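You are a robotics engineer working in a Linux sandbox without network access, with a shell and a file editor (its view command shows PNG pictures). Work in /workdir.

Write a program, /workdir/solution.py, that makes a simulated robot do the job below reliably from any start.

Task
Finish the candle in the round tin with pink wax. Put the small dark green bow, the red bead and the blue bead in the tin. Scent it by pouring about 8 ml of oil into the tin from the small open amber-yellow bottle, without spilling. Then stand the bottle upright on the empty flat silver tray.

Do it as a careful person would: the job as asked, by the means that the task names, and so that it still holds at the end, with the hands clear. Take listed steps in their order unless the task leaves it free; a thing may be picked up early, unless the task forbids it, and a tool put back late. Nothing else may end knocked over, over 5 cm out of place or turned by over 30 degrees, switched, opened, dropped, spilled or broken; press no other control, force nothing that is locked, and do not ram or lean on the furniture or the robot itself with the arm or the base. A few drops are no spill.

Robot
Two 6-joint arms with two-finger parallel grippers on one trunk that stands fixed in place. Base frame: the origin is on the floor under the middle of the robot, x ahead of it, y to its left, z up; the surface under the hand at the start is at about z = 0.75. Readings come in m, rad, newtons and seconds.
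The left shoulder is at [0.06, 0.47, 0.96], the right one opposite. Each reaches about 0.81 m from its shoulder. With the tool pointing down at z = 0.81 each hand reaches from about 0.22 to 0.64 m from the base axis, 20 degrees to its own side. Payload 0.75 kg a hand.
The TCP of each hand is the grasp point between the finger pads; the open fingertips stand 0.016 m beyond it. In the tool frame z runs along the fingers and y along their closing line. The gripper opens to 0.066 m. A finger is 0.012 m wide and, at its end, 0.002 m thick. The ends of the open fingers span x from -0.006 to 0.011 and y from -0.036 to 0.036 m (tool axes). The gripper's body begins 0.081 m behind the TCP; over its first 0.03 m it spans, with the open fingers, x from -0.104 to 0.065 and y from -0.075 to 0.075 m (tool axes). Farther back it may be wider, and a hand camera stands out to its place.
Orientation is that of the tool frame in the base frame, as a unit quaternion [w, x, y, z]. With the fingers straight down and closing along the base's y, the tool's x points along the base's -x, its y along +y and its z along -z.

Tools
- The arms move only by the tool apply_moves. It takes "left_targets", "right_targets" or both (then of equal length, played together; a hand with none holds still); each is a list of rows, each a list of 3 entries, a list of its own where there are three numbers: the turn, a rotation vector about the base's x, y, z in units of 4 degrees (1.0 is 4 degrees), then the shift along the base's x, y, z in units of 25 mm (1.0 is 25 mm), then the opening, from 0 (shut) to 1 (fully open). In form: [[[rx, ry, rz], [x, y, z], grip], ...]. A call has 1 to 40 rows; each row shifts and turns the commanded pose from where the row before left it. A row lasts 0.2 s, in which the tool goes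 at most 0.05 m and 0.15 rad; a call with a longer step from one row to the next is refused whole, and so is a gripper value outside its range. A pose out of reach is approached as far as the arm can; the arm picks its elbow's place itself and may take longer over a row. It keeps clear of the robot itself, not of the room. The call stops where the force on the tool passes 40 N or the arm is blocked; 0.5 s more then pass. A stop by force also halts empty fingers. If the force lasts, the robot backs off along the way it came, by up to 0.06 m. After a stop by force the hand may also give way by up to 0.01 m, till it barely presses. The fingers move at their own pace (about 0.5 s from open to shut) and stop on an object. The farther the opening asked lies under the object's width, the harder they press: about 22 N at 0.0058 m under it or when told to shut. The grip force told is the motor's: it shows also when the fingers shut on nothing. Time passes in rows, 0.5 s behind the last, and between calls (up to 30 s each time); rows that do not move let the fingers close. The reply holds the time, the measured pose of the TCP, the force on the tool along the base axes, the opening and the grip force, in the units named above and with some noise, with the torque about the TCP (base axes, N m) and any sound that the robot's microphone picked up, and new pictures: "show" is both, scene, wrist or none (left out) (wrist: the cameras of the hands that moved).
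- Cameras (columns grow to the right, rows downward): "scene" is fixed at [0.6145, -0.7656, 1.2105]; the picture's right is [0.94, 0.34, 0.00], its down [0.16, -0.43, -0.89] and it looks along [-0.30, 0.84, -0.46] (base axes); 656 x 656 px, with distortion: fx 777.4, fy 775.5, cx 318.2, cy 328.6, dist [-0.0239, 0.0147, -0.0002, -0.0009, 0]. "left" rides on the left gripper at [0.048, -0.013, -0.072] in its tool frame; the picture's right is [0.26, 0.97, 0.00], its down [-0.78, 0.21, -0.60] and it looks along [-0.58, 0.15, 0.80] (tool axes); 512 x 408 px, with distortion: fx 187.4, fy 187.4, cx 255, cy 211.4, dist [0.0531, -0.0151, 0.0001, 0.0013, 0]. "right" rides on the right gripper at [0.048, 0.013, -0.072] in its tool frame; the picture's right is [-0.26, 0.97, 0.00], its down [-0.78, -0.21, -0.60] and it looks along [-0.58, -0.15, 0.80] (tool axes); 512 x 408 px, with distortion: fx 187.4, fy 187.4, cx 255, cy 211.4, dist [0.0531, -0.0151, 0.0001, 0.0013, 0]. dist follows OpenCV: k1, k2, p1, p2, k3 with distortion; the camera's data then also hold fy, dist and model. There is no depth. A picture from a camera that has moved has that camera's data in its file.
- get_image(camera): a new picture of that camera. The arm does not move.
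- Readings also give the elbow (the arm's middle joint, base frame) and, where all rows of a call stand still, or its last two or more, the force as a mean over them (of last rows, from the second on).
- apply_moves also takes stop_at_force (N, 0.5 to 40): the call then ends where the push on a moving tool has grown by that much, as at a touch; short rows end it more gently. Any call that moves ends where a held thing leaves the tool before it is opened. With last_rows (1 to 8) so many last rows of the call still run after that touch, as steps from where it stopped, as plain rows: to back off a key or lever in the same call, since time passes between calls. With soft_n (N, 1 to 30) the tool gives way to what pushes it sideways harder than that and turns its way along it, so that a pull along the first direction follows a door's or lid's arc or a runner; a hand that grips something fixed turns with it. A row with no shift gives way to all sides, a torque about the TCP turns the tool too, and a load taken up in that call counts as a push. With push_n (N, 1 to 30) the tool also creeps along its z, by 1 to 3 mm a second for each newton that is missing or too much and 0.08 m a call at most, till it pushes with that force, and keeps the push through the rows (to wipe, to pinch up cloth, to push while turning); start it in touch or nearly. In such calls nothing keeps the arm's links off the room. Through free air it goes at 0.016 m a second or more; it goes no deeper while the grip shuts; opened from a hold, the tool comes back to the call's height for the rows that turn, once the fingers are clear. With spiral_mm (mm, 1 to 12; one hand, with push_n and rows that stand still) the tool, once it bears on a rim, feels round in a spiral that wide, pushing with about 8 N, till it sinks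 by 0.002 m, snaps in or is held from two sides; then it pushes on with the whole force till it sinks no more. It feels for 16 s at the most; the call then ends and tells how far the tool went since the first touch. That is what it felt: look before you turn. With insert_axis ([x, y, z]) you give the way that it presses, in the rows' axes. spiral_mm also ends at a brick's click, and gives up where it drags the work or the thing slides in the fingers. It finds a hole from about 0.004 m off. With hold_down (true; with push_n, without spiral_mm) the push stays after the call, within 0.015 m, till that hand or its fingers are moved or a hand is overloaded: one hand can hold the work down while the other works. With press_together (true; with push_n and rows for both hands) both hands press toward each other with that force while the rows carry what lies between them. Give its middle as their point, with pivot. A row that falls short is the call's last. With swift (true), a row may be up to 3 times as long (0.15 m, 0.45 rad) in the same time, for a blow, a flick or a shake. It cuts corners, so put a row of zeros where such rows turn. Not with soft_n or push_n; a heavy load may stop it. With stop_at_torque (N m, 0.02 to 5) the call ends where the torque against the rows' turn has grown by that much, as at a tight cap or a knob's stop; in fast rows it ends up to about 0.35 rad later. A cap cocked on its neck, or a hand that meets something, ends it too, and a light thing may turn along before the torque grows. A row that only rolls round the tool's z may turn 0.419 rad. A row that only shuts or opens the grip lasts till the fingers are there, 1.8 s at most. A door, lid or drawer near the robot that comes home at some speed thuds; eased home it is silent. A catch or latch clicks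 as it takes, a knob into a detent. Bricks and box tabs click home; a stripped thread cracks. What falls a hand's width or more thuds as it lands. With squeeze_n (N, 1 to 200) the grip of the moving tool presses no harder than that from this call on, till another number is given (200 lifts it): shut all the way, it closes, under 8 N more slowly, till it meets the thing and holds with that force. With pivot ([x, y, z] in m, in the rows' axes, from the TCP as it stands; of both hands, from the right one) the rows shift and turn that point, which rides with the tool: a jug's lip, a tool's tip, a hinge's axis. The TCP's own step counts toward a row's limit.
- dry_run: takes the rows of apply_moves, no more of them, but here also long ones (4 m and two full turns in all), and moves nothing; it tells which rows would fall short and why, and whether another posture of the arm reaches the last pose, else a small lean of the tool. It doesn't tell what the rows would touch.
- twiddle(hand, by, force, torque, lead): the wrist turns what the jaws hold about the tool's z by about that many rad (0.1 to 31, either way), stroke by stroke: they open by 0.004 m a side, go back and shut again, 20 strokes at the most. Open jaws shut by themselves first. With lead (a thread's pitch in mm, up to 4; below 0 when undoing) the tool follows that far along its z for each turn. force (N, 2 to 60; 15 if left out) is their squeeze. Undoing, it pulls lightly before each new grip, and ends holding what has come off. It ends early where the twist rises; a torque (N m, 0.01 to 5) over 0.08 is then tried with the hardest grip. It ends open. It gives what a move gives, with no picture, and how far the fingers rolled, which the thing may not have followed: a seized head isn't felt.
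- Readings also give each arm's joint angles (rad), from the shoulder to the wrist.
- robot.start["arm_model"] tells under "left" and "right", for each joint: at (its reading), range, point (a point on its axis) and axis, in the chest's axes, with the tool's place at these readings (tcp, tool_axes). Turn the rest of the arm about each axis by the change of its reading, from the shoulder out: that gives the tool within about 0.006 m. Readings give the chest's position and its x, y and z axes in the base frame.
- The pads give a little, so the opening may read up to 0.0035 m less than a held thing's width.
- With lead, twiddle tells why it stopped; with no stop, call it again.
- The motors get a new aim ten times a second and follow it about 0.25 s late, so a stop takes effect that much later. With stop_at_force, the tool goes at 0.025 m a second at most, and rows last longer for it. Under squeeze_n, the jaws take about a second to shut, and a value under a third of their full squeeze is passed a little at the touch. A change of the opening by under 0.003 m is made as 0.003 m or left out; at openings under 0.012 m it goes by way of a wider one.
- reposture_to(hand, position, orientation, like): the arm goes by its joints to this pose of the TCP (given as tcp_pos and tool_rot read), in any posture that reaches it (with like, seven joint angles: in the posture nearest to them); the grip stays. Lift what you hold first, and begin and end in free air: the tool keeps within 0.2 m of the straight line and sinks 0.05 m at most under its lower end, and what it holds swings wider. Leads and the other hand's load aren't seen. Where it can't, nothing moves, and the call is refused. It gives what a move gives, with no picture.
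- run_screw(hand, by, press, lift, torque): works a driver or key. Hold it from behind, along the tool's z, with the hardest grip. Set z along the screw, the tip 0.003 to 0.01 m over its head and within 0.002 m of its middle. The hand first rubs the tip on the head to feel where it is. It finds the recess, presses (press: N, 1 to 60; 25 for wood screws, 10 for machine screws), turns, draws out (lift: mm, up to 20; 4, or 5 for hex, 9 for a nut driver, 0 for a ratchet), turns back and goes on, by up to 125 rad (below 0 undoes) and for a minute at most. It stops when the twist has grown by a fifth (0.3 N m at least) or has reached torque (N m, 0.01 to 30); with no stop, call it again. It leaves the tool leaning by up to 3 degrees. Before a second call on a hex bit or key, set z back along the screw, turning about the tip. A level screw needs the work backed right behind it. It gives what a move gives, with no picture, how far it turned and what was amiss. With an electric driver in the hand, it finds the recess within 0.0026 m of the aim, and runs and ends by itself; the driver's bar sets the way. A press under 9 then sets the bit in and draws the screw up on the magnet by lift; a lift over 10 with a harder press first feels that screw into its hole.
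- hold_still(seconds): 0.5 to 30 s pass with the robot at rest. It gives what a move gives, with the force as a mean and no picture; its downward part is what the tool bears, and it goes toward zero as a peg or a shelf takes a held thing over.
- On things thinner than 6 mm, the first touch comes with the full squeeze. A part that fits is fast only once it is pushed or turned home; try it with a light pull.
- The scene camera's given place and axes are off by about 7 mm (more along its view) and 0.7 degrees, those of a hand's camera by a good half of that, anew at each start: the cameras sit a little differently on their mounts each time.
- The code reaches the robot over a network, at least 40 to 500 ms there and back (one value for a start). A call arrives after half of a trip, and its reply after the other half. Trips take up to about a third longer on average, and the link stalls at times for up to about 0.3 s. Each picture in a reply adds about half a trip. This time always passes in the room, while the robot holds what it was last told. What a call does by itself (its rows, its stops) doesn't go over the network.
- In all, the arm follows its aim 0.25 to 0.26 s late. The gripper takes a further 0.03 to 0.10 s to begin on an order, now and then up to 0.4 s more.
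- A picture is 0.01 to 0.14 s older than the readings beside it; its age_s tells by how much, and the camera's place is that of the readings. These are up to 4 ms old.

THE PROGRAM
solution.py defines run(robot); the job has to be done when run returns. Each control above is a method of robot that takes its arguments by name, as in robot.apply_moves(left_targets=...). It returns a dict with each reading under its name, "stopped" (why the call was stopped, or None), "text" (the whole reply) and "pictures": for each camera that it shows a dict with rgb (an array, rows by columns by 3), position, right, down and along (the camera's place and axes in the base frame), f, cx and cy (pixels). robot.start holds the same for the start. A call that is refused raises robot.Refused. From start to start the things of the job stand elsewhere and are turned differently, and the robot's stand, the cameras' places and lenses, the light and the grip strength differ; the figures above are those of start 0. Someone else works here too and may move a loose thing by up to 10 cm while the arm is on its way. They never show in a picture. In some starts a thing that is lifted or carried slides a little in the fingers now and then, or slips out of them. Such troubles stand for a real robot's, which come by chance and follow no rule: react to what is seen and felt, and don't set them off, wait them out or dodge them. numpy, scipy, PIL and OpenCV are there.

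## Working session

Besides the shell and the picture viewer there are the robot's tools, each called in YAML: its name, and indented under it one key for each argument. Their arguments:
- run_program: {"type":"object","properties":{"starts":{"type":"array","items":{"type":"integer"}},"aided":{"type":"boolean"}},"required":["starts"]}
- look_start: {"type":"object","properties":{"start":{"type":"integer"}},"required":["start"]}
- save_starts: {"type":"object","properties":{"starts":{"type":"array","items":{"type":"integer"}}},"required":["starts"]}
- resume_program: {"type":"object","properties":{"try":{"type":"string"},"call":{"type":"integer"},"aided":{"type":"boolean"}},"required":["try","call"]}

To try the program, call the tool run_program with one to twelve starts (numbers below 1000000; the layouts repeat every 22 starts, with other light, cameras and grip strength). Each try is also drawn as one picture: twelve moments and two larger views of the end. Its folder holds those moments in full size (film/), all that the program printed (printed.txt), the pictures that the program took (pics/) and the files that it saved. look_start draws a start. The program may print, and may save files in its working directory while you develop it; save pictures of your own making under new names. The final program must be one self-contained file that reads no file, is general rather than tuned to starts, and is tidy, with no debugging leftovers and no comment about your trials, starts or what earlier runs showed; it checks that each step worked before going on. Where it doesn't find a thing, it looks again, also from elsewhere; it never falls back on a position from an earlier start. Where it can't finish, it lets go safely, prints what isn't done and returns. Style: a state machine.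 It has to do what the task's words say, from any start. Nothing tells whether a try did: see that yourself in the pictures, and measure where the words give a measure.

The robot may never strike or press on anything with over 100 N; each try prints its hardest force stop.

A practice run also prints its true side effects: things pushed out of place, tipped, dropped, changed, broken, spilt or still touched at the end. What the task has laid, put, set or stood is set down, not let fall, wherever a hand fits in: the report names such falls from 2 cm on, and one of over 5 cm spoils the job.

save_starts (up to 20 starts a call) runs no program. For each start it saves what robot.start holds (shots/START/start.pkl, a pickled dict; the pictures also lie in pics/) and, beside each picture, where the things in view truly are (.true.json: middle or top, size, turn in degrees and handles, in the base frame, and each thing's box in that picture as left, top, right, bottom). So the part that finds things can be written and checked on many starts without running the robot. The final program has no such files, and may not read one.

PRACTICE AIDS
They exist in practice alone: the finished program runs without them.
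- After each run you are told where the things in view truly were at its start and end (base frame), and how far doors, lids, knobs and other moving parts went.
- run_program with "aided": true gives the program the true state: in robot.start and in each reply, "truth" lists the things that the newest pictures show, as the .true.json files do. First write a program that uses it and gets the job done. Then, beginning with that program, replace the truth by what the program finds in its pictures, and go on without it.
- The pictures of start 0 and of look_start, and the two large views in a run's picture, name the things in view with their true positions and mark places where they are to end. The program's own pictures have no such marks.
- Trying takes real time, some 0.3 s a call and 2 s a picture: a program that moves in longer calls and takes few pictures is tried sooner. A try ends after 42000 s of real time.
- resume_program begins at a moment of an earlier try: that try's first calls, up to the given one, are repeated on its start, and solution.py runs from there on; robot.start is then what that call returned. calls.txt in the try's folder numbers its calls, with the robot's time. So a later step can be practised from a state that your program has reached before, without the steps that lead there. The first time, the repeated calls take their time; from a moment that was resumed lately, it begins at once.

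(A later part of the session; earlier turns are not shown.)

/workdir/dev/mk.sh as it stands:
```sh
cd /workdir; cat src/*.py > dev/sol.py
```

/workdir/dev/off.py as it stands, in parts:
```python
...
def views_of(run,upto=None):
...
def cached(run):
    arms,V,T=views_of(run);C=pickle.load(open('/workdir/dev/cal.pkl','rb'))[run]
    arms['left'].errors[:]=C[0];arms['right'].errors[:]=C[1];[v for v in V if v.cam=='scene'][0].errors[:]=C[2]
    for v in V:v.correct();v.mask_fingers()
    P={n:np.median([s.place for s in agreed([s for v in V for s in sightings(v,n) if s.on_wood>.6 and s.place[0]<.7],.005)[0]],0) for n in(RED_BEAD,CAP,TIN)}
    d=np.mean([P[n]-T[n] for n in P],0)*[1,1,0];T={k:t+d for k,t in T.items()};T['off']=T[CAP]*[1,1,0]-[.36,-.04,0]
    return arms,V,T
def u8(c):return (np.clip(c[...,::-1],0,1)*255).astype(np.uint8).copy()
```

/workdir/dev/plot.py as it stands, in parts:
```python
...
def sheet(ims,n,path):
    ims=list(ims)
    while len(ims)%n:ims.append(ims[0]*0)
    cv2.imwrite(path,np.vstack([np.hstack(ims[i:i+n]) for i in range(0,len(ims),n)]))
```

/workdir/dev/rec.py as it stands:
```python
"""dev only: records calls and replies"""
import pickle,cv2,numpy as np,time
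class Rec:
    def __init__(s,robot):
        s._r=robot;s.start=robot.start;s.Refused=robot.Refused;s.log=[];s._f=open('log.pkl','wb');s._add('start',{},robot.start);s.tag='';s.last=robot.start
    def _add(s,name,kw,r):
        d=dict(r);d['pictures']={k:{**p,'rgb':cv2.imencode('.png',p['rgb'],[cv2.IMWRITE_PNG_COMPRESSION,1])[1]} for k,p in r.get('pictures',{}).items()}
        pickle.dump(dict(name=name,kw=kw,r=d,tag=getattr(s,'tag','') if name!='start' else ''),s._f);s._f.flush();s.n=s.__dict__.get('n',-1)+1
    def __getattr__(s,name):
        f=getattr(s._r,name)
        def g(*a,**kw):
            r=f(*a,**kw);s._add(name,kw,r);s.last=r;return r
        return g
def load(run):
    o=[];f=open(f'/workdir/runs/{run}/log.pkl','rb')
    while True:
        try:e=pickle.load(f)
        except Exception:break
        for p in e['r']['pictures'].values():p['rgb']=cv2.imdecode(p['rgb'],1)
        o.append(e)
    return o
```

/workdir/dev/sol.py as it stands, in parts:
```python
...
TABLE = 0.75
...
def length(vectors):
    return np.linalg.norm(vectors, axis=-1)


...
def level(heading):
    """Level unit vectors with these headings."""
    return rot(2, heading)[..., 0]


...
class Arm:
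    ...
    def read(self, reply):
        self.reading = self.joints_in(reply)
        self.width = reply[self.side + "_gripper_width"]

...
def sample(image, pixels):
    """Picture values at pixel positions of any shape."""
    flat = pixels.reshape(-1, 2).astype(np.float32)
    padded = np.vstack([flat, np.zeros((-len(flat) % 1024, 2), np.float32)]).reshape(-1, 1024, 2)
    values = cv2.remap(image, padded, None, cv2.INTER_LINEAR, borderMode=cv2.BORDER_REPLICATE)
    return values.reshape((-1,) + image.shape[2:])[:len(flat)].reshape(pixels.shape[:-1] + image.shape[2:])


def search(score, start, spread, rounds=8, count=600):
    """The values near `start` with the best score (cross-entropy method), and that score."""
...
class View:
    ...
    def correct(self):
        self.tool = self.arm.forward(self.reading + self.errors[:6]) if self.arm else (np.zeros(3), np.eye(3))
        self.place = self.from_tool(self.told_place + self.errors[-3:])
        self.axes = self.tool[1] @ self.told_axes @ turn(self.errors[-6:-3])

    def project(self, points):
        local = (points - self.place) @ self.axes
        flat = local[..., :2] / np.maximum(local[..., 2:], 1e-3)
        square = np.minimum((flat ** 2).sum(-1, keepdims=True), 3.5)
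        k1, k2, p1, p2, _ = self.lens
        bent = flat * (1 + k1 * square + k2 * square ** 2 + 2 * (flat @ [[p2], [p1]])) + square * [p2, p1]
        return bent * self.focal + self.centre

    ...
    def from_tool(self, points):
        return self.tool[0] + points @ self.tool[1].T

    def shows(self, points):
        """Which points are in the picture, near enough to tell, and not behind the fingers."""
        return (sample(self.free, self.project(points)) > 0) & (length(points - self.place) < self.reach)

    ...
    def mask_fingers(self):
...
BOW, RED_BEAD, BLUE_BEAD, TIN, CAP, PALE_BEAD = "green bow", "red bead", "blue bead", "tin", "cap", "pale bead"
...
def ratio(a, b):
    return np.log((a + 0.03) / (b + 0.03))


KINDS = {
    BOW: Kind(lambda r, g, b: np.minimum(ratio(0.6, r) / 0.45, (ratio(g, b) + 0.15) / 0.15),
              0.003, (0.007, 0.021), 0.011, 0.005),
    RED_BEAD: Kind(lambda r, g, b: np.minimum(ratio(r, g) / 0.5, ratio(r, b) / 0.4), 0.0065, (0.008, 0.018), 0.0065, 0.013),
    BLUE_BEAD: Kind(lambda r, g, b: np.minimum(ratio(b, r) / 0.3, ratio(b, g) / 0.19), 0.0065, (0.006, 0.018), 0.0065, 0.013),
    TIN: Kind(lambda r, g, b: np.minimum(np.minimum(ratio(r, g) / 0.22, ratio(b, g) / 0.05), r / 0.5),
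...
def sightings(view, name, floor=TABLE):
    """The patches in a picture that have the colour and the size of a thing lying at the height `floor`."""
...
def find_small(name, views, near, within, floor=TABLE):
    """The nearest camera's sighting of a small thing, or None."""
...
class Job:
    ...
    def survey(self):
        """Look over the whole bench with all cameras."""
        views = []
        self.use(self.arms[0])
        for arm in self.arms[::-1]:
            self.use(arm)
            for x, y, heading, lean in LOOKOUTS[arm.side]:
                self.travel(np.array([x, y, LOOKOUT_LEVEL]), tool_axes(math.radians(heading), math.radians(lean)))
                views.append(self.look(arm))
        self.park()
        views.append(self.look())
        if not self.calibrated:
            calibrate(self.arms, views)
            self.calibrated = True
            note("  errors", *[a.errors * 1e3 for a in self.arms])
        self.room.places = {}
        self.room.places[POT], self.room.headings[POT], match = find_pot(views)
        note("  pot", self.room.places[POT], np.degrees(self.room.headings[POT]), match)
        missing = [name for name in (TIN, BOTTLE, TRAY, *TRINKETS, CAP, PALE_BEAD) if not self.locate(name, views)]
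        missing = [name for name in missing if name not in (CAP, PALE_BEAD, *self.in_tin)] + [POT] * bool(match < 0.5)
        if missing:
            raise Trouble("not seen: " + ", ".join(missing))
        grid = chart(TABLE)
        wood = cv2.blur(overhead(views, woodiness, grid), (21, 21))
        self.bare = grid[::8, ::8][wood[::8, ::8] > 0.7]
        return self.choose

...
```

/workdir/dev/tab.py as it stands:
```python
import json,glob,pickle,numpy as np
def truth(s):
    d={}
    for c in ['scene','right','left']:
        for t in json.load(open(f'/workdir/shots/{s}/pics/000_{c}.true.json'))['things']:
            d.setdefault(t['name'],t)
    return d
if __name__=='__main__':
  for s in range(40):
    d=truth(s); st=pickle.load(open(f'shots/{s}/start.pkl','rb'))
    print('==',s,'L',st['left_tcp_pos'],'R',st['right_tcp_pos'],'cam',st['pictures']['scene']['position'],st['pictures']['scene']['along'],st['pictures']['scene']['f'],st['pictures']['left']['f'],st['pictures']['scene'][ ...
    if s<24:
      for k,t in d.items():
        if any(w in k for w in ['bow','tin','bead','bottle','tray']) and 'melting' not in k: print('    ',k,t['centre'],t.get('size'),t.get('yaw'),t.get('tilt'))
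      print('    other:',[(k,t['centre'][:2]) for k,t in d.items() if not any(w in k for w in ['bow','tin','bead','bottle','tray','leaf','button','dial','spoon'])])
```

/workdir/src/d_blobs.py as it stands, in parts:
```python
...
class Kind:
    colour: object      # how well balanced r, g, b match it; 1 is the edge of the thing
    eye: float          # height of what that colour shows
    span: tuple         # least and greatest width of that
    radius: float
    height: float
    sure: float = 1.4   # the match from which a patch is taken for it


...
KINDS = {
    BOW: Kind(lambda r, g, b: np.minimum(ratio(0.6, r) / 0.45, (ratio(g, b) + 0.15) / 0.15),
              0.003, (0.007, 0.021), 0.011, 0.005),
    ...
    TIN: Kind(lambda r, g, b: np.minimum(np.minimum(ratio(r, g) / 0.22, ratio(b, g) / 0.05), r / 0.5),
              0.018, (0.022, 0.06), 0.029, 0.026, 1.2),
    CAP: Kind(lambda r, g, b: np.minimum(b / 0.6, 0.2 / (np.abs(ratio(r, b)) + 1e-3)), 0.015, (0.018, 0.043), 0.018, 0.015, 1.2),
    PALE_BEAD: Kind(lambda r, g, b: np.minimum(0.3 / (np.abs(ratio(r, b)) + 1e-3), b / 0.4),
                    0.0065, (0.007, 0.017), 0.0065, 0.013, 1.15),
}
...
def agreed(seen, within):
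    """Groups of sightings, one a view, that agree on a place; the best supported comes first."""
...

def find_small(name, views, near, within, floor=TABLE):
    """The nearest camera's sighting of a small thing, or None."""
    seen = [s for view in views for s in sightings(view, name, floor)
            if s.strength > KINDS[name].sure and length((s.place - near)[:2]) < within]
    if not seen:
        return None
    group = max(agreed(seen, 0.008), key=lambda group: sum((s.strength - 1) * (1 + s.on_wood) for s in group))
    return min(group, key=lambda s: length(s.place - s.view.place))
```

run_program:
  starts: [44,45]
  aided: true

```text
start 44: the program ran to its end; ended at 85 s after 43 calls; force stops 0; side effects: none; picture: runs/009_start44/film.png
truly, at the start (base frame, m): green resin bow middle [0.487, -0.269, 0.752], turned -42.0 degrees; candle tin middle [0.537, -0.193, 0.763], turned 66.0 degrees; red glass bead middle [0.297, -0.093, 0.757], turned 19.0 degrees; blue glass bead middle [0.529, -0.322, 0.757], turned 5.0 degrees; yellow fragrance oil bottle middle [0.405, -0.031, 0.783], turned -56.0 degrees; cooling tray middle [0.412, 0.181, 0.756], turned 101.0 degrees; yellow fragrance oil bottle cap middle [0.36, -0.09, 0.757], turned -90.0 degrees; white glass bead middle [0.48, -0.31, 0.757], turned -90.0 degrees; hot plate dial middle [0.625, -0.021, 0.778], turned to 0.0 degrees (shut 0.0, open 243.0); steel stirring spoon middle [0.678, 0.011, 0.858], turned 28.0 degrees; steel melting pot middle [0.669, 0.029, 0.85], turned -97.0 degrees; hot plate middle [0.71, 0.016, 0.785], turned -91.0 degrees; blue socket button middle [0.676, 0.242, 0.781], slid to -0.0 (shut 0.0, open 0.003); tweezers leaf middle [0.655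, -0.4, 0.755], turned to -0.0 degrees (shut 6.0, open 0.0); steel tweezers middle [0.668, -0.408, 0.754], turned 1.0 degrees; hot plate plug middle [0.712, 0.22, 0.791], turned -95.0 degrees
truly, at the end (base frame, m): green resin bow middle [0.487, -0.269, 0.752], turned -42.0 degrees; candle tin middle [0.537, -0.193, 0.763], turned 66.0 degrees; red glass bead middle [0.297, -0.093, 0.757], turned 19.0 degrees; blue glass bead middle [0.529, -0.322, 0.757], turned 5.0 degrees; yellow fragrance oil bottle middle [0.405, -0.031, 0.783], turned -56.0 degrees; cooling tray middle [0.412, 0.181, 0.756], turned 101.0 degrees; white glass bead middle [0.48, -0.31, 0.757], turned -90.0 degrees; yellow fragrance oil bottle cap middle [0.36, -0.09, 0.757], turned -90.0 degrees; hot plate dial middle [0.625, -0.021, 0.778], turned to 0.0 degrees (shut 0.0, open 243.0); silicone heart mould middle [0.806, -0.204, 0.766], turned -86.0 degrees; steel stirring spoon middle [0.678, 0.011, 0.858], turned 28.0 degrees; green glass bead middle [0.813, -0.413, 0.756], turned -10.0 degrees; hot plate middle [0.71, 0.016, 0.785], turned -91.0 degrees; steel melting pot middle [0.669, 0.029, 0.85], turned -97.0 degrees; purple glass bead middle [0.828, -0.426, 0.756], turned 50.0 degrees; small film bag middle [0.843, -0.494, 0.752]
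truly, parts that move: hot plate dial turns from 0 (shut) to 243 (open) degrees: 0 at the start, 0 to 0 on the way, 0 at the end; blue socket button slides from 0 (shut) to 3 (open) mm: -0 at the start, -0 to -0 on the way, -0 at the end; tweezers leaf turns from 6 (shut) to 0 (open) degrees: -0 at the start, -0 to -0 on the way, -0 at the end; yellow socket button slides from 0 (shut) to 3 (open) mm: -0 at the start, -0 to -0 on the way, -0 at the end; green socket button slides from 0 (shut) to 3 (open) mm: -0 at the start, -0 to -0 on the way, -0 at the end; red socket button slides from 0 (shut) to 3 (open) mm: -0 at the start, -0 to -0 on the way, -0 at the end; orange socket button slides from 0 (shut) to 3 (open) mm: -0 at the start, -0 to -0 on the way, -0 at the end
nip: the green bow is not seen
not done: put the green bow in the tin
not done: put the red bead in the tin
not done: put the blue bead in the tin
not done: pour 8 ml of oil (0.0 ml are in)
not done: stand the bottle on the tray

start 45: the program ran to its end; ended at 92 s after 46 calls; force stops 0; side effects: none; picture: runs/009_start45/film.png
truly, at the start (base frame, m): green resin bow middle [0.308, -0.226, 0.752], turned -97.0 degrees; candle tin middle [0.439, -0.115, 0.763], turned -49.0 degrees; red glass bead middle [0.271, -0.083, 0.757], turned -59.0 degrees; blue glass bead middle [0.535, -0.297, 0.757], turned -37.0 degrees; yellow fragrance oil bottle middle [0.479, -0.001, 0.783], turned -95.0 degrees; cooling tray middle [0.344, 0.247, 0.756], turned 39.0 degrees; yellow fragrance oil bottle cap middle [0.36, -0.04, 0.757], turned -90.0 degrees; white glass bead middle [0.48, -0.26, 0.757], turned -90.0 degrees; tweezers leaf middle [0.655, -0.35, 0.755],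 turned to -0.0 degrees (shut 6.0, open 0.0); steel tweezers middle [0.668, -0.358, 0.754], turned 1.0 degrees; hot plate dial middle [0.625, 0.029, 0.778], turned to 0.0 degrees (shut 0.0, open 243.0); steel stirring spoon middle [0.678, 0.061, 0.858], turned 28.0 degrees; curled wax shaving middle [0.703, -0.383, 0.751], turned -67.0 degrees; curled wax shaving middle [0.709, -0.374, 0.751], turned -42.0 degrees; curled wax shaving middle [0.716, -0.383, 0.751], turned 55.0 degrees; curled wax shaving middle [0.724, -0.323, 0.751], turned 78.0 degrees
truly, at the end (base frame, m): green resin bow middle [0.308, -0.226, 0.752], turned -97.0 degrees; candle tin middle [0.439, -0.115, 0.763], turned -49.0 degrees; red glass bead middle [0.271, -0.083, 0.757], turned -59.0 degrees; blue glass bead middle [0.535, -0.297, 0.757], turned -37.0 degrees; yellow fragrance oil bottle middle [0.479, -0.001, 0.783], turned -95.0 degrees; cooling tray middle [0.344, 0.247, 0.756], turned 39.0 degrees; white glass bead middle [0.48, -0.26, 0.757], turned -90.0 degrees; yellow fragrance oil bottle cap middle [0.36, -0.04, 0.757], turned -90.0 degrees; tweezers leaf middle [0.655, -0.35, 0.755], turned to -0.0 degrees (shut 6.0, open 0.0); steel tweezers middle [0.668, -0.358, 0.754], turned 1.0 degrees; hot plate dial middle [0.625, 0.029, 0.778], turned to 0.0 degrees (shut 0.0, open 243.0); glue gun plug middle [0.613, 0.532, 0.757], turned -70.0 degrees; curled wax shaving middle [0.703, -0.383, 0.751], turned -67.0 degrees; curled wax shaving middle [0.724, -0.323, 0.751], turned 78.0 degrees; curled wax shaving middle [0.709, -0.374, 0.751], turned -42.0 degrees; curled wax shaving middle [0.728, -0.335, 0.751], turned 53.0 degrees
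truly, parts that move: tweezers leaf turns from 6 (shut) to 0 (open) degrees: -0 at the start, -0 to -0 on the way, -0 at the end; hot plate dial turns from 0 (shut) to 243 (open) degrees: 0 at the start, 0 to 0 on the way, 0 at the end; red socket button slides from 0 (shut) to 3 (open) mm: -0 at the start, -0 to -0 on the way, -0 at the end; orange socket button slides from 0 (shut) to 3 (open) mm: -0 at the start, -0 to -0 on the way, -0 at the end; blue socket button slides from 0 (shut) to 3 (open) mm: -0 at the start, -0 to -0 on the way, -0 at the end; yellow socket button slides from 0 (shut) to 3 (open) mm: -0 at the start, -0 to -0 on the way, -0 at the end; green socket button slides from 0 (shut) to 3 (open) mm: -0 at the start, -0 to -0 on the way, -0 at the end
nip: the green bow is not seen
not done: put the green bow in the tin
not done: put the red bead in the tin
not done: put the blue bead in the tin
not done: pour 8 ml of oil (0.0 ml are in)
not done: stand the bottle on the tray
```

```bash
cd /workdir; for s in 44 45; do grep -v travel runs/009_start$s/out.txt | cut -c1-170; done
cat > dev/vw.py <<'E'
"""views of a full run with the errors that the run itself found"""
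from off import *
import sol,re
sol.note=lambda *a:None
np.set_printoptions(precision=2)
def run_views(run):
    arms,V,T=views_of(run)
    t=open(f'/workdir/runs/{run}/out.txt').read();m=re.search(r'errors (\[.*?\]) (\[.*?\])(?: (\[.*?\]))?',t,re.S)
    E=[np.array(g.strip('[]').split(),float)*1e-3 for g in m.groups() if g]
    arms['right'].errors[:]=E[0];arms['left'].errors[:]=E[1]
    if len(E)>2:[v for v in V if v.cam=='scene'][0].errors[:]=E[2]
    for v in V:v.correct();v.mask_fingers()
    return arms,V,T
def crop(v,X,half=40,size=240,gain=1.2):
    c=v.project(np.asarray(X,float));M=np.array([[size/2/half,0,0],[0,size/2/half,0]]);M[:,2]=size/2-M[0,0]*c
    im=cv2.warpAffine(u8(v.colour*gain),M,(size,size),flags=cv2.INTER_CUBIC)
    def dots(P,col=(0,255,0)):
        for u in v.project(np.asarray(P,float).reshape(-1,3)):
            u=M[0,0]*u+M[:,2]
            if np.abs(u).max()<1e4:cv2.circle(im,tuple((u*16).astype(int).tolist()),18,col,-1,cv2.LINE_AA,4)
    return im,dots
def label(im,t):cv2.putText(im,t,(3,12),0,.42,(0,0,0),3);cv2.putText(im,t,(3,12),0,.42,(255,255,255),1);return im
E
sed -i 's/note("  errors", \*\[a.errors \* 1e3 for a in self.arms\])/note("  errors", *[a.errors * 1e3 for a in self.arms], self.scene_errors * 1e3)/' src/i_job.py
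cat > dev/t8.py <<'E'
from vw import *
ims=[]
for run in('009_start44','009_start45'):
    arms,V,T=run_views(run)
    for v in [v for v in V if v.arm and v.tag[:3] in('app','nip')]:
        im,d=crop(v,T[BOW],60,320);ims.append(label(im,v.tag));m=KINDS[BOW].colour(*np.moveaxis(v.colour,-1,0))
        v.colour=np.dstack([m>1,v.free,m>1.4]).astype(np.float32);ims.append(crop(v,T[BOW],60,320,1)[0])
sheet(ims,4,'viz/a.png')
E
cd dev; cd ..; python3 dev/t8.py
```

```text
== survey None right call 0 cpu 0
  errors [-26.16  -9.    -0.66  79.13  10.86  43.49  -2.59  -2.69  -1.49  -5.86   2.19   3.07   0.01   1.26   0.88] [  1.59  -4.     9.79 -26.4  -25.63 -30.84  -0.77   3.
  pot [0.71 0.02 0.88] 173.0 0.9540177
  see tin [ 534.39 -193.69  750.  ] moved  0.8 17
  see bottle [403.16 -31.34 750.  ] moved  0.61 17
  see tray [414. 184. 750.] moved  0.86 17
  see green bow [ 486.5  -268.86  750.  ] moved  2.13 17
  see red bead [294.53 -93.44 750.  ] moved  2.05 17
  see blue bead [ 527.7 -323.9  750. ] moved  1.51 17
  see cap [357.74 -90.26 750.  ] moved  1.27 17
  see pale bead [ 478.9  -310.97  750.  ] moved  1.29 17
== choose None right call 36 cpu 9
  see bottle [402.17 -31.01 750.  ] moved [-1.    0.33] 0.74 1
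  see tin [ 536.11 -195.12  750.  ] moved [ 1.72 -1.43] 0.67 1
  see green bow [ 486.7  -269.73  750.  ] moved [ 0.2  -0.86] 2.3 1
  see red bead [295.08 -93.47 750.  ] moved [ 0.55 -0.03] 2.13 1
  see blue bead [ 527.29 -323.82  750.  ] moved [-0.41  0.08] 1.7 1
  worth right [0.86 0.47]
  worth left [-inf -inf]
== approach green bow right call 37 cpu 9
  see green bow [ 486.38 -269.03  750.  ] moved [-0.12 -0.17] 2.08 1
== nip green bow right call 39 cpu 9
  reach [ 0.39 -0.39 -0.01]
  NOT SEEN green bow
TROUBLE the green bow is not seen
== recover green bow right call 42 cpu 9
== give_up green bow right call 43 cpu 9
== survey None right call 0 cpu 0
  errors [ -2.56  -6.75   1.04 -12.55  11.27  28.19   1.32   0.05  -2.25  -2.91   3.04   3.06  -1.36  -2.45   0.45] [  5.21  -3.45  -1.35 -25.79 -16.5  100.94  -1.68  -0.
  pot [0.71 0.07 0.88] 171.0 0.9515285
  see tin [ 440.81 -118.46  750.  ] moved  0.78 17
  see bottle [481.47  -5.25 750.  ] moved  0.53 17
  see tray [346. 248. 750.] moved  0.74 17
  see green bow [ 310.25 -228.74  750.  ] moved  2.03 17
  see red bead [272.85 -85.63 750.  ] moved  1.73 17
  see blue bead [ 536.04 -301.31  750.  ] moved  1.45 17
  see cap [362.   -42.88 750.  ] moved  1.21 17
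  see pale bead [ 480.88 -263.61  750.  ] moved  1.33 17
== choose None right call 36 cpu 9
  see bottle [479.13  -2.41 750.  ] moved [-2.35  2.84] 0.72 1
  see tin [ 440.4  -119.72  750.  ] moved [-0.41 -1.26] 0.78 1
  see green bow [ 311.62 -229.77  750.  ] moved [ 1.37 -1.03] 2.32 1
  NOT SEEN red bead
  see blue bead [ 536.21 -300.69  750.  ] moved [0.17 0.62] 1.53 1
  worth right [0.96 0.47]
  worth left [ -inf -0.12]
== approach green bow right call 37 cpu 9
  see green bow [ 308.98 -228.54  750.  ] moved [-1.27  0.2 ] 2.42 1
== nip green bow right call 39 cpu 9
  reach [-1.32 -0.49 -0.14]
  see green bow [ 308.88 -230.15  750.  ] moved [-0.1  -1.61] 2.45 1
  reach [-0.9  -0.38 -0.03]
  NOT SEEN green bow
TROUBLE the green bow is not seen
== recover green bow right call 45 cpu 9
== give_up green bow right call 46 cpu 9
```

View /workdir/viz/a.png

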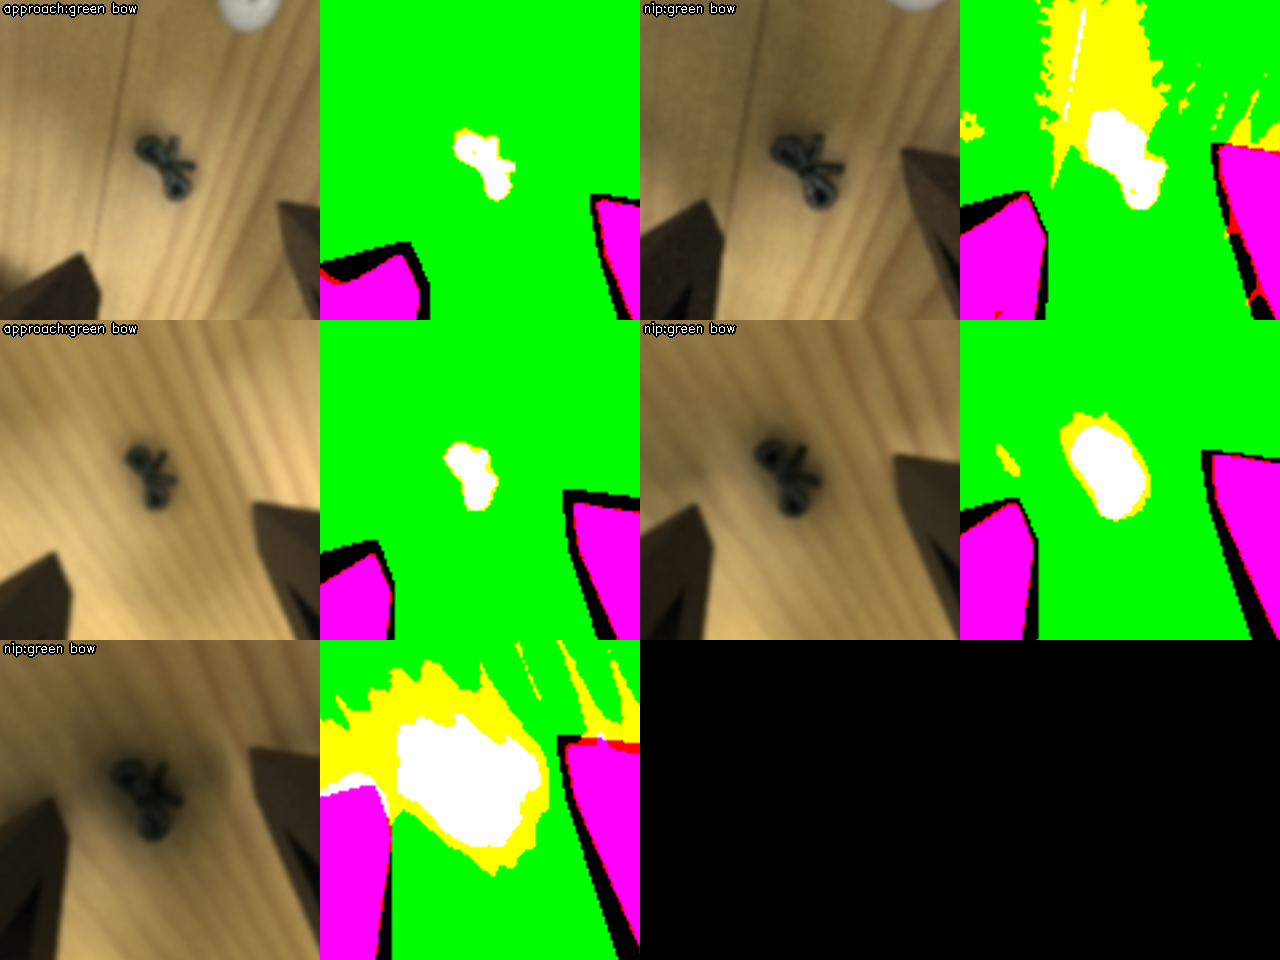

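```bash
cd /workdir; cat > dev/t9.py <<'E'
from vw import *
def st(v,P):
    c=np.median(sample(v.colour,v.project(P)).reshape(-1,3),0);r,g,b=c;return '(r%.2f gr%.2f gb%.2f)'%(r,ratio(g,r),ratio(g,b))
def disc(p,r):return p+r*level(np.arange(12)*np.pi/6)
for run in('009_start44','009_start45'):
    arms,V,T=run_views(run);p=find_small(BOW,V[3:19],T[BOW],.02).place
    for v in [v for v in V if v.arm and v.tag[:3] in('app','nip')]:
        print(v.tag[:3],'bow',st(v,disc(p,.003)),'around',st(v,disc(p,.014)),'finger',st(v,v.from_tool(np.array([[.004,v.width/2+.003,.002]]))))
for run in RUNS:
    arms,V,T=cached(run);o=run[4:]
    for cam in('right','scene'):
        W=[v for v in V if v.cam==cam and v.shows(T[BOW])];v=min(W,key=lambda v:length(v.place-T[BOW]));m=T['off']+[.635,-.14,.752]
        W=[v for v in V if v.cam==cam and v.shows(m)];w=min(W,key=lambda v:length(v.place-m)) if W else v
        o+=' '+cam[0]+' bow'+st(v,disc(T[BOW],.002))+' mat'+st(w,disc(m,.01))
    print(o)
E
python3 dev/t9.py
```

```text
app bow (r0.19 gr0.04 gb0.15) around (r0.59 gr-0.16 gb0.39) finger (r0.23 gr-0.15 gb0.33)
nip bow (r0.13 gr0.02 gb0.18) around (r0.44 gr-0.16 gb0.43) finger (r0.19 gr-0.17 gb0.31)
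app bow (r0.15 gr-0.00 gb0.20) around (r0.53 gr-0.20 gb0.52) finger (r0.21 gr-0.15 gb0.35)
nip bow (r0.10 gr0.04 gb0.17) around (r0.43 gr-0.18 gb0.53) finger (r0.18 gr-0.13 gb0.32)
nip bow (r0.07 gr0.06 gb0.18) around (r0.31 gr-0.18 gb0.49) finger (r0.15 gr-0.14 gb0.30)
start0 r bow(r0.13 gr0.05 gb0.23) mat(r0.19 gr0.03 gb0.02) s bow(r0.16 gr0.05 gb0.22) mat(r0.25 gr0.05 gb-0.02)
start12 r bow(r0.17 gr0.03 gb0.25) mat(r0.29 gr0.05 gb-0.02) s bow(r0.19 gr0.06 gb0.15) mat(r0.25 gr0.06 gb-0.04)
start13 r bow(r0.15 gr-0.02 gb0.33) mat(r0.26 gr0.04 gb-0.00) s bow(r0.11 gr0.09 gb0.15) mat(r0.24 gr0.06 gb-0.03)
start15 r bow(r0.26 gr-0.11 gb0.32) mat(r0.25 gr0.05 gb-0.03) s bow(r0.21 gr-0.01 gb0.30) mat(r0.22 gr0.07 gb-0.04)
start16 r bow(r0.21 gr0.09 gb0.21) mat(r0.29 gr0.04 gb0.00) s bow(r0.15 gr0.07 gb0.28) mat(r0.25 gr0.06 gb-0.03)
start20 r bow(r0.26 gr-0.05 gb0.36) mat(r0.28 gr0.05 gb0.00) s bow(r0.25 gr-0.00 gb0.23) mat(r0.23 gr0.08 gb-0.05)
start26 r bow(r0.18 gr-0.01 gb0.24) mat(r0.27 gr0.05 gb-0.03) s bow(r0.20 gr-0.00 gb0.23) mat(r0.29 gr0.03 gb0.02)
start28 r bow(r0.18 gr0.05 gb0.25) mat(r0.28 gr0.04 gb-0.01) s bow(r0.20 gr0.04 gb0.21) mat(r0.22 gr0.08 gb-0.08)
start3 r bow(r0.24 gr0.01 gb0.16) mat(r0.27 gr0.05 gb-0.01) s bow(r0.25 gr-0.01 gb0.21) mat(r0.29 gr0.04 gb-0.03)
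start31 r bow(r0.22 gr0.04 gb0.17) mat(r0.29 gr0.05 gb-0.01) s bow(r0.22 gr0.01 gb0.25) mat(r0.26 gr0.06 gb-0.03)
start33 r bow(r0.32 gr-0.06 gb0.22) mat(r0.30 gr0.04 gb-0.04) s bow(r0.18 gr-0.12 gb0.41) mat(r0.24 gr0.07 gb-0.03)
start39 r bow(r0.27 gr-0.06 gb0.34) mat(r0.23 gr0.04 gb0.02) s bow(r0.21 gr-0.03 gb0.22) mat(r0.25 gr0.05 gb-0.05)
start8 r bow(r0.24 gr-0.06 gb0.44) mat(r0.26 gr0.04 gb0.04) s bow(r0.16 gr-0.01 gb0.23) mat(r0.23 gr0.06 gb-0.05)
```

```bash
cd /workdir; cat > dev/t9.py <<'E'
from vw import *
R={'old':KINDS[BOW].colour}
for t,w in((.13,.1),(.11,.1)):R[t]=lambda r,g,b,t=t,w=w:np.minimum(np.minimum(ratio(.6,r)/.45,(ratio(g,b)+.1)/.15),1+(ratio(g,r)+t)/w)
for run in('009_start44','009_start45'):
    arms,V,T=run_views(run);KINDS[BOW].colour=R['old'];p=find_small(BOW,V[3:19],T[BOW],.02).place
    for k,f in R.items():
        KINDS[BOW].colour=f;print(k,[[((s.place-p)[:2]*1e3).round(1).tolist()+[round(float(s.strength),1),round(np.degrees(s.heading))%180] for s in sightings(v,BOW) if length(s.place-p)<.1] for v in V if v.arm and v.tag[:3] in('app','nip')])
for run in RUNS:
    arms,V,T=cached(run);o=run[4:]
    for k,f in R.items():
        KINDS[BOW].colour=f;S=[s for v in V for s in sightings(v,BOW)];t=[s for s in S if length((s.place-T[BOW])[:2])<.006];F=[s for s in S if length((s.place-T[BOW])[:2])>=.006 and length(s.place-BENCH_MIDDLE)<.45]
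        o+=' | %d sc%d %.1f f%d %.1f'%(len(t),sum(s.view.cam=='scene' for s in t),np.median([s.strength for s in t]),len(F),max([s.strength for s in F]+[0]))
    for n in(RED_BEAD,BLUE_BEAD,CAP,PALE_BEAD):
        S=[s for v in V for s in sightings(v,n)];t=[s for s in S if length((s.place-T[n])[:2])<.008];F=[s for s in S if length((s.place-T[n])[:2])>=.008 and length(s.place-BENCH_MIDDLE)<.45]
        o+=' |%s %d %.2f/%.2f f%d %.2f'%(n[:3],len(t),np.percentile([s.strength for s in t] or [0],25),np.median([s.strength for s in t] or [0]),len(F),max([s.strength for s in F]+[0]))
    print(o)
E
python3 dev/t9.py
```

```text
old [[[-0.1, -0.2, 2.1, 141]], [[35.8, 0.5, 1.0, 11], [58.7, 2.2, 1.1, 93], [-0.1, -43.1, 1.2, 78]]]
0.13 [[[-0.4, 0.3, 1.8, 139]], [[-0.7, 0.9, 1.8, 136]]]
0.11 [[[-0.5, 0.5, 1.7, 136]], [[-0.7, 1.0, 1.7, 135]]]
old [[[-1.3, 0.2, 2.4, 84]], [[-1.4, -1.4, 2.4, 89]], []]
0.13 [[[-0.4, 0.6, 2.1, 83]], [[0.1, 0.4, 2.0, 84]], [[-0.1, 0.9, 2.1, 83]]]
0.11 [[[-0.3, 0.6, 2.0, 82]], [[0.0, 0.3, 2.0, 83]], [[-0.2, 0.7, 2.0, 83]]]
start0 | 9 sc2 2.3 f151 2.9 | 9 sc2 2.0 f90 1.6 | 9 sc2 2.0 f88 1.7 |red 12 1.87/2.10 f3 1.71 |blu 7 1.54/1.87 f9 1.29 |cap 13 1.42/1.59 f10 1.34 |pal 8 1.24/1.28 f38 1.41
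start12 | 6 sc2 2.1 f77 1.8 | 4 sc2 2.0 f83 1.8 | 4 sc2 1.9 f85 1.8 |red 10 1.83/2.05 f2 1.29 |blu 13 1.85/1.95 f6 1.13 |cap 15 1.52/1.59 f8 1.13 |pal 9 1.37/1.43 f38 1.52
start13 | 6 sc2 2.4 f56 2.7 | 5 sc2 2.0 f77 1.6 | 4 sc2 2.0 f77 1.5 |red 9 1.93/1.97 f2 1.29 |blu 9 1.70/1.75 f3 1.13 |cap 14 1.42/1.48 f6 1.28 |pal 8 1.24/1.35 f27 1.43
start15 | 5 sc2 2.4 f159 2.1 | 5 sc2 2.3 f139 1.9 | 5 sc2 2.3 f134 1.9 |red 14 1.87/1.92 f0 0.00 |blu 9 1.75/1.81 f9 1.15 |cap 11 1.46/1.47 f9 1.48 |pal 7 1.32/1.33 f18 1.42
start16 | 12 sc2 2.0 f188 1.7 | 12 sc2 1.9 f38 1.5 | 10 sc2 1.8 f50 1.5 |red 11 1.68/1.74 f2 1.26 |blu 12 1.73/1.88 f8 1.14 |cap 11 1.41/1.42 f8 1.58 |pal 11 1.39/1.41 f67 1.76
start20 | 5 sc1 1.9 f64 1.4 | 4 sc1 1.7 f62 1.4 | 4 sc1 1.6 f67 1.4 |red 9 1.61/1.84 f0 0.00 |blu 3 1.79/1.90 f4 1.17 |cap 10 1.37/1.45 f2 1.08 |pal 4 1.27/1.30 f14 1.26
start26 | 10 sc1 2.2 f54 1.5 | 9 sc1 1.9 f73 1.8 | 7 sc1 1.9 f72 1.8 |red 9 1.92/1.98 f2 1.32 |blu 5 1.80/1.85 f5 1.29 |cap 11 1.46/1.57 f2 1.12 |pal 6 1.27/1.29 f35 1.32
start28 | 9 sc1 2.0 f119 1.7 | 10 sc1 1.8 f51 1.6 | 10 sc1 1.7 f47 1.5 |red 7 1.60/1.79 f1 1.28 |blu 8 1.76/1.87 f12 1.23 |cap 8 1.38/1.49 f15 1.45 |pal 8 1.35/1.38 f47 1.30
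start3 | 12 sc2 2.0 f123 1.3 | 10 sc2 1.8 f53 1.5 | 9 sc2 1.8 f53 1.5 |red 10 1.82/1.93 f3 1.37 |blu 6 1.61/1.73 f5 1.12 |cap 15 1.50/1.54 f12 1.52 |pal 10 1.33/1.40 f46 1.39
start31 | 13 sc2 2.1 f115 2.1 | 13 sc2 1.8 f39 1.5 | 13 sc2 1.7 f31 1.3 |red 9 1.71/1.88 f4 1.25 |blu 9 1.81/1.82 f9 1.23 |cap 15 1.46/1.49 f13 1.43 |pal 8 1.30/1.35 f39 1.39
start33 | 14 sc2 2.1 f152 1.4 | 13 sc2 1.6 f87 1.5 | 13 sc2 1.6 f85 1.7 |red 10 1.75/1.85 f0 0.00 |blu 11 1.80/1.87 f7 1.23 |cap 12 1.56/1.61 f8 1.66 |pal 8 1.40/1.49 f48 1.54
start39 | 7 sc2 2.0 f36 1.9 | 6 sc2 1.9 f135 1.6 | 6 sc2 1.8 f140 1.6 |red 9 1.77/1.99 f1 1.30 |blu 7 1.67/1.73 f7 1.14 |cap 13 1.44/1.53 f18 1.56 |pal 8 1.29/1.30 f32 1.39
start8 | 5 sc2 2.2 f116 1.8 | 5 sc2 1.8 f115 1.4 | 5 sc2 1.8 f111 1.4 |red 6 1.70/2.11 f1 1.24 |blu 5 1.66/1.77 f9 1.49 |cap 14 1.46/1.50 f11 1.32 |pal 9 1.27/1.35 f36 1.24
```

```bash
cd /workdir; python3 - <<'E'
s=open('src/d_blobs.py').read()
s=s.replace("    sure: float = 1.4   # the match from which a patch is taken for it\n","")
s=s.replace("0.029, 0.026, 1.2)","0.029, 0.026)").replace("0.018, 0.015, 1.2),","0.018, 0.015),").replace("0.013, 1.15)","0.013)")
s=s.replace("np.minimum(ratio(0.6, r) / 0.45, (ratio(g, b) + 0.15) / 0.15),","np.minimum(np.minimum(ratio(0.6, r) / 0.45, (ratio(g, b) + 0.1) / 0.15), 2.25 + ratio(g, r) / 0.1),")
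a=s.index('def find_small')
s=s[:a]+'''def find_small(name, views, near, within, floor=TABLE):
    """The nearest camera's sighting of a small thing, or None."""
    def weight(group):
        return sum((s.strength - 1) * (0.3 + 0.7 * s.on_wood) + 0.3 * (length((s.place - near)[:2]) < 0.012) for s in group)

    seen = [s for view in views for s in sightings(view, name, floor) if s.strength > 1.15 and length((s.place - near)[:2]) < within]
    group = max(agreed(seen, 0.008), key=weight, default=[])
    return min(group, key=lambda s: length(s.place - s.view.place)) if weight(group) > 0.38 else None


'''
open('src/d_blobs.py','w').write(s)
E
sh dev/mk.sh
```

```text
(no output)
```

run_program:
  starts: [44,45]
  aided: true

```text
start 44: the program ran to its end; ended at 327 s after 205 calls; force stops 0; side effects: oil bottle is still touched; picture: runs/010_start44/film.png
truly, at the start (base frame, m): green resin bow middle [0.487, -0.269, 0.752], turned -42.0 degrees; candle tin middle [0.537, -0.193, 0.763], turned 66.0 degrees; red glass bead middle [0.297, -0.093, 0.757], turned 19.0 degrees; blue glass bead middle [0.529, -0.322, 0.757], turned 5.0 degrees; yellow fragrance oil bottle middle [0.405, -0.031, 0.783], turned -56.0 degrees; cooling tray middle [0.412, 0.181, 0.756], turned 101.0 degrees; yellow fragrance oil bottle cap middle [0.36, -0.09, 0.757], turned -90.0 degrees; white glass bead middle [0.48, -0.31, 0.757], turned -90.0 degrees; hot plate dial middle [0.625, -0.021, 0.778], turned to 0.0 degrees (shut 0.0, open 243.0); steel stirring spoon middle [0.678, 0.011, 0.858], turned 28.0 degrees; steel melting pot middle [0.669, 0.029, 0.85], turned -97.0 degrees; hot plate middle [0.71, 0.016, 0.785], turned -91.0 degrees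; blue socket button middle [0.676, 0.242, 0.781], slid to -0.0 (shut 0.0, open 0.003); tweezers leaf middle [0.655, -0.4, 0.755], turned to -0.0 degrees (shut 6.0, open 0.0); steel tweezers middle [0.668, -0.408, 0.754], turned 1.0 degrees; hot plate plug middle [0.712, 0.22, 0.791], turned -95.0 degrees
truly, at the end (base frame, m): candle tin middle [0.536, -0.194, 0.763], turned 65.0 degrees; red glass bead middle [0.532, -0.206, 0.761], turned -5.0 degrees; blue glass bead middle [0.549, -0.195, 0.761], turned -31.0 degrees; yellow fragrance oil bottle middle [0.546, -0.226, 0.828], turned -102.0 degrees; cooling tray middle [0.412, 0.181, 0.756], turned 101.0 degrees; white glass bead middle [0.48, -0.31, 0.757], turned -90.0 degrees; tweezers leaf middle [0.655, -0.4, 0.755], turned to -0.0 degrees (shut 6.0, open 0.0); steel tweezers middle [0.668, -0.408, 0.754], turned 1.0 degrees; hot plate dial middle [0.625, -0.021, 0.778], turned to 0.0 degrees (shut 0.0, open 243.0); yellow fragrance oil bottle cap middle [0.36, -0.09, 0.757], turned -90.0 degrees; silicone heart mould middle [0.806, -0.204, 0.766], turned -86.0 degrees; steel stirring spoon middle [0.678, 0.011, 0.858], turned 28.0 degrees; hot plate middle [0.71, 0.016, 0.785], turned -91.0 degrees; steel melting pot middle [0.669, 0.029, 0.85], turned -97.0 degrees; cream glass bead middle [0.806, -0.371, 0.755], turned 10.0 degrees; pink glass bead middle [0.794, -0.433, 0.757], turned -50.0 degrees
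truly, parts that move: hot plate dial turns from 0 (shut) to 243 (open) degrees: 0 at the start, 0 to 0 on the way, 0 at the end; blue socket button slides from 0 (shut) to 3 (open) mm: -0 at the start, -0 to -0 on the way, -0 at the end; tweezers leaf turns from 6 (shut) to 0 (open) degrees: -0 at the start, -0 to -0 on the way, -0 at the end; yellow socket button slides from 0 (shut) to 3 (open) mm: -0 at the start, -0 to -0 on the way, -0 at the end; green socket button slides from 0 (shut) to 3 (open) mm: -0 at the start, -0 to -0 on the way, -0 at the end; red socket button slides from 0 (shut) to 3 (open) mm: -0 at the start, -0 to -0 on the way, -0 at the end; orange socket button slides from 0 (shut) to 3 (open) mm: -0 at the start, -0 to -0 on the way, -0 at the end
pour: the oil does not run
not done: pour 8 ml of oil (6.9 ml are in)
not done: stand the bottle on the tray

start 45: the program ran to its end; ended at 298 s after 171 calls; force stops 0; side effects: none; picture: runs/010_start45/film.png
truly, at the start (base frame, m): green resin bow middle [0.308, -0.226, 0.752], turned -97.0 degrees; candle tin middle [0.439, -0.115, 0.763], turned -49.0 degrees; red glass bead middle [0.271, -0.083, 0.757], turned -59.0 degrees; blue glass bead middle [0.535, -0.297, 0.757], turned -37.0 degrees; yellow fragrance oil bottle middle [0.479, -0.001, 0.783], turned -95.0 degrees; cooling tray middle [0.344, 0.247, 0.756], turned 39.0 degrees; yellow fragrance oil bottle cap middle [0.36, -0.04, 0.757], turned -90.0 degrees; white glass bead middle [0.48, -0.26, 0.757], turned -90.0 degrees; tweezers leaf middle [0.655, -0.35, 0.755], turned to -0.0 degrees (shut 6.0, open 0.0); steel tweezers middle [0.668, -0.358, 0.754], turned 1.0 degrees; hot plate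 dial middle [0.625, 0.029, 0.778], turned to 0.0 degrees (shut 0.0, open 243.0); steel stirring spoon middle [0.678, 0.061, 0.858], turned 28.0 degrees; curled wax shaving middle [0.703, -0.383, 0.751], turned -67.0 degrees; curled wax shaving middle [0.709, -0.374, 0.751], turned -42.0 degrees; curled wax shaving middle [0.716, -0.383, 0.751], turned 55.0 degrees; curled wax shaving middle [0.724, -0.323, 0.751], turned 78.0 degrees
truly, at the end (base frame, m): candle tin middle [0.427, -0.123, 0.763], turned -62.0 degrees; red glass bead middle [0.421, -0.131, 0.76], turned -174.0 degrees; blue glass bead middle [0.441, -0.123, 0.76], turned -75.0 degrees; yellow fragrance oil bottle middle [0.342, 0.23, 0.787], turned -3.0 degrees; cooling tray middle [0.344, 0.247, 0.756], turned 39.0 degrees; white glass bead middle [0.48, -0.26, 0.757], turned -90.0 degrees; green socket button middle [0.685, 0.404, 0.781], slid to -0.0 (shut 0.0, open 0.003); glue gun cord middle [0.676, 0.423, 0.763]; yellow socket button middle [0.681, 0.349, 0.781], slid to -0.0 (shut 0.0, open 0.003); steel tweezers middle [0.668, -0.358, 0.754], turned 1.0 degrees
truly, parts that move: tweezers leaf turns from 6 (shut) to 0 (open) degrees: -0 at the start, -0 to -0 on the way, -0 at the end; hot plate dial turns from 0 (shut) to 243 (open) degrees: 0 at the start, 0 to 0 on the way, 0 at the end; red socket button slides from 0 (shut) to 3 (open) mm: -0 at the start, -0 to -0 on the way, -0 at the end; orange socket button slides from 0 (shut) to 3 (open) mm: -0 at the start, -0 to -0 on the way, -0 at the end; blue socket button slides from 0 (shut) to 3 (open) mm: -0 at the start, -0 to -0 on the way, -0 at the end; yellow socket button slides from 0 (shut) to 3 (open) mm: -0 at the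 start, -0 to -0 on the way, -0 at the end; green socket button slides from 0 (shut) to 3 (open) mm: -0 at the start, -0 to -0 on the way, -0 at the end
```

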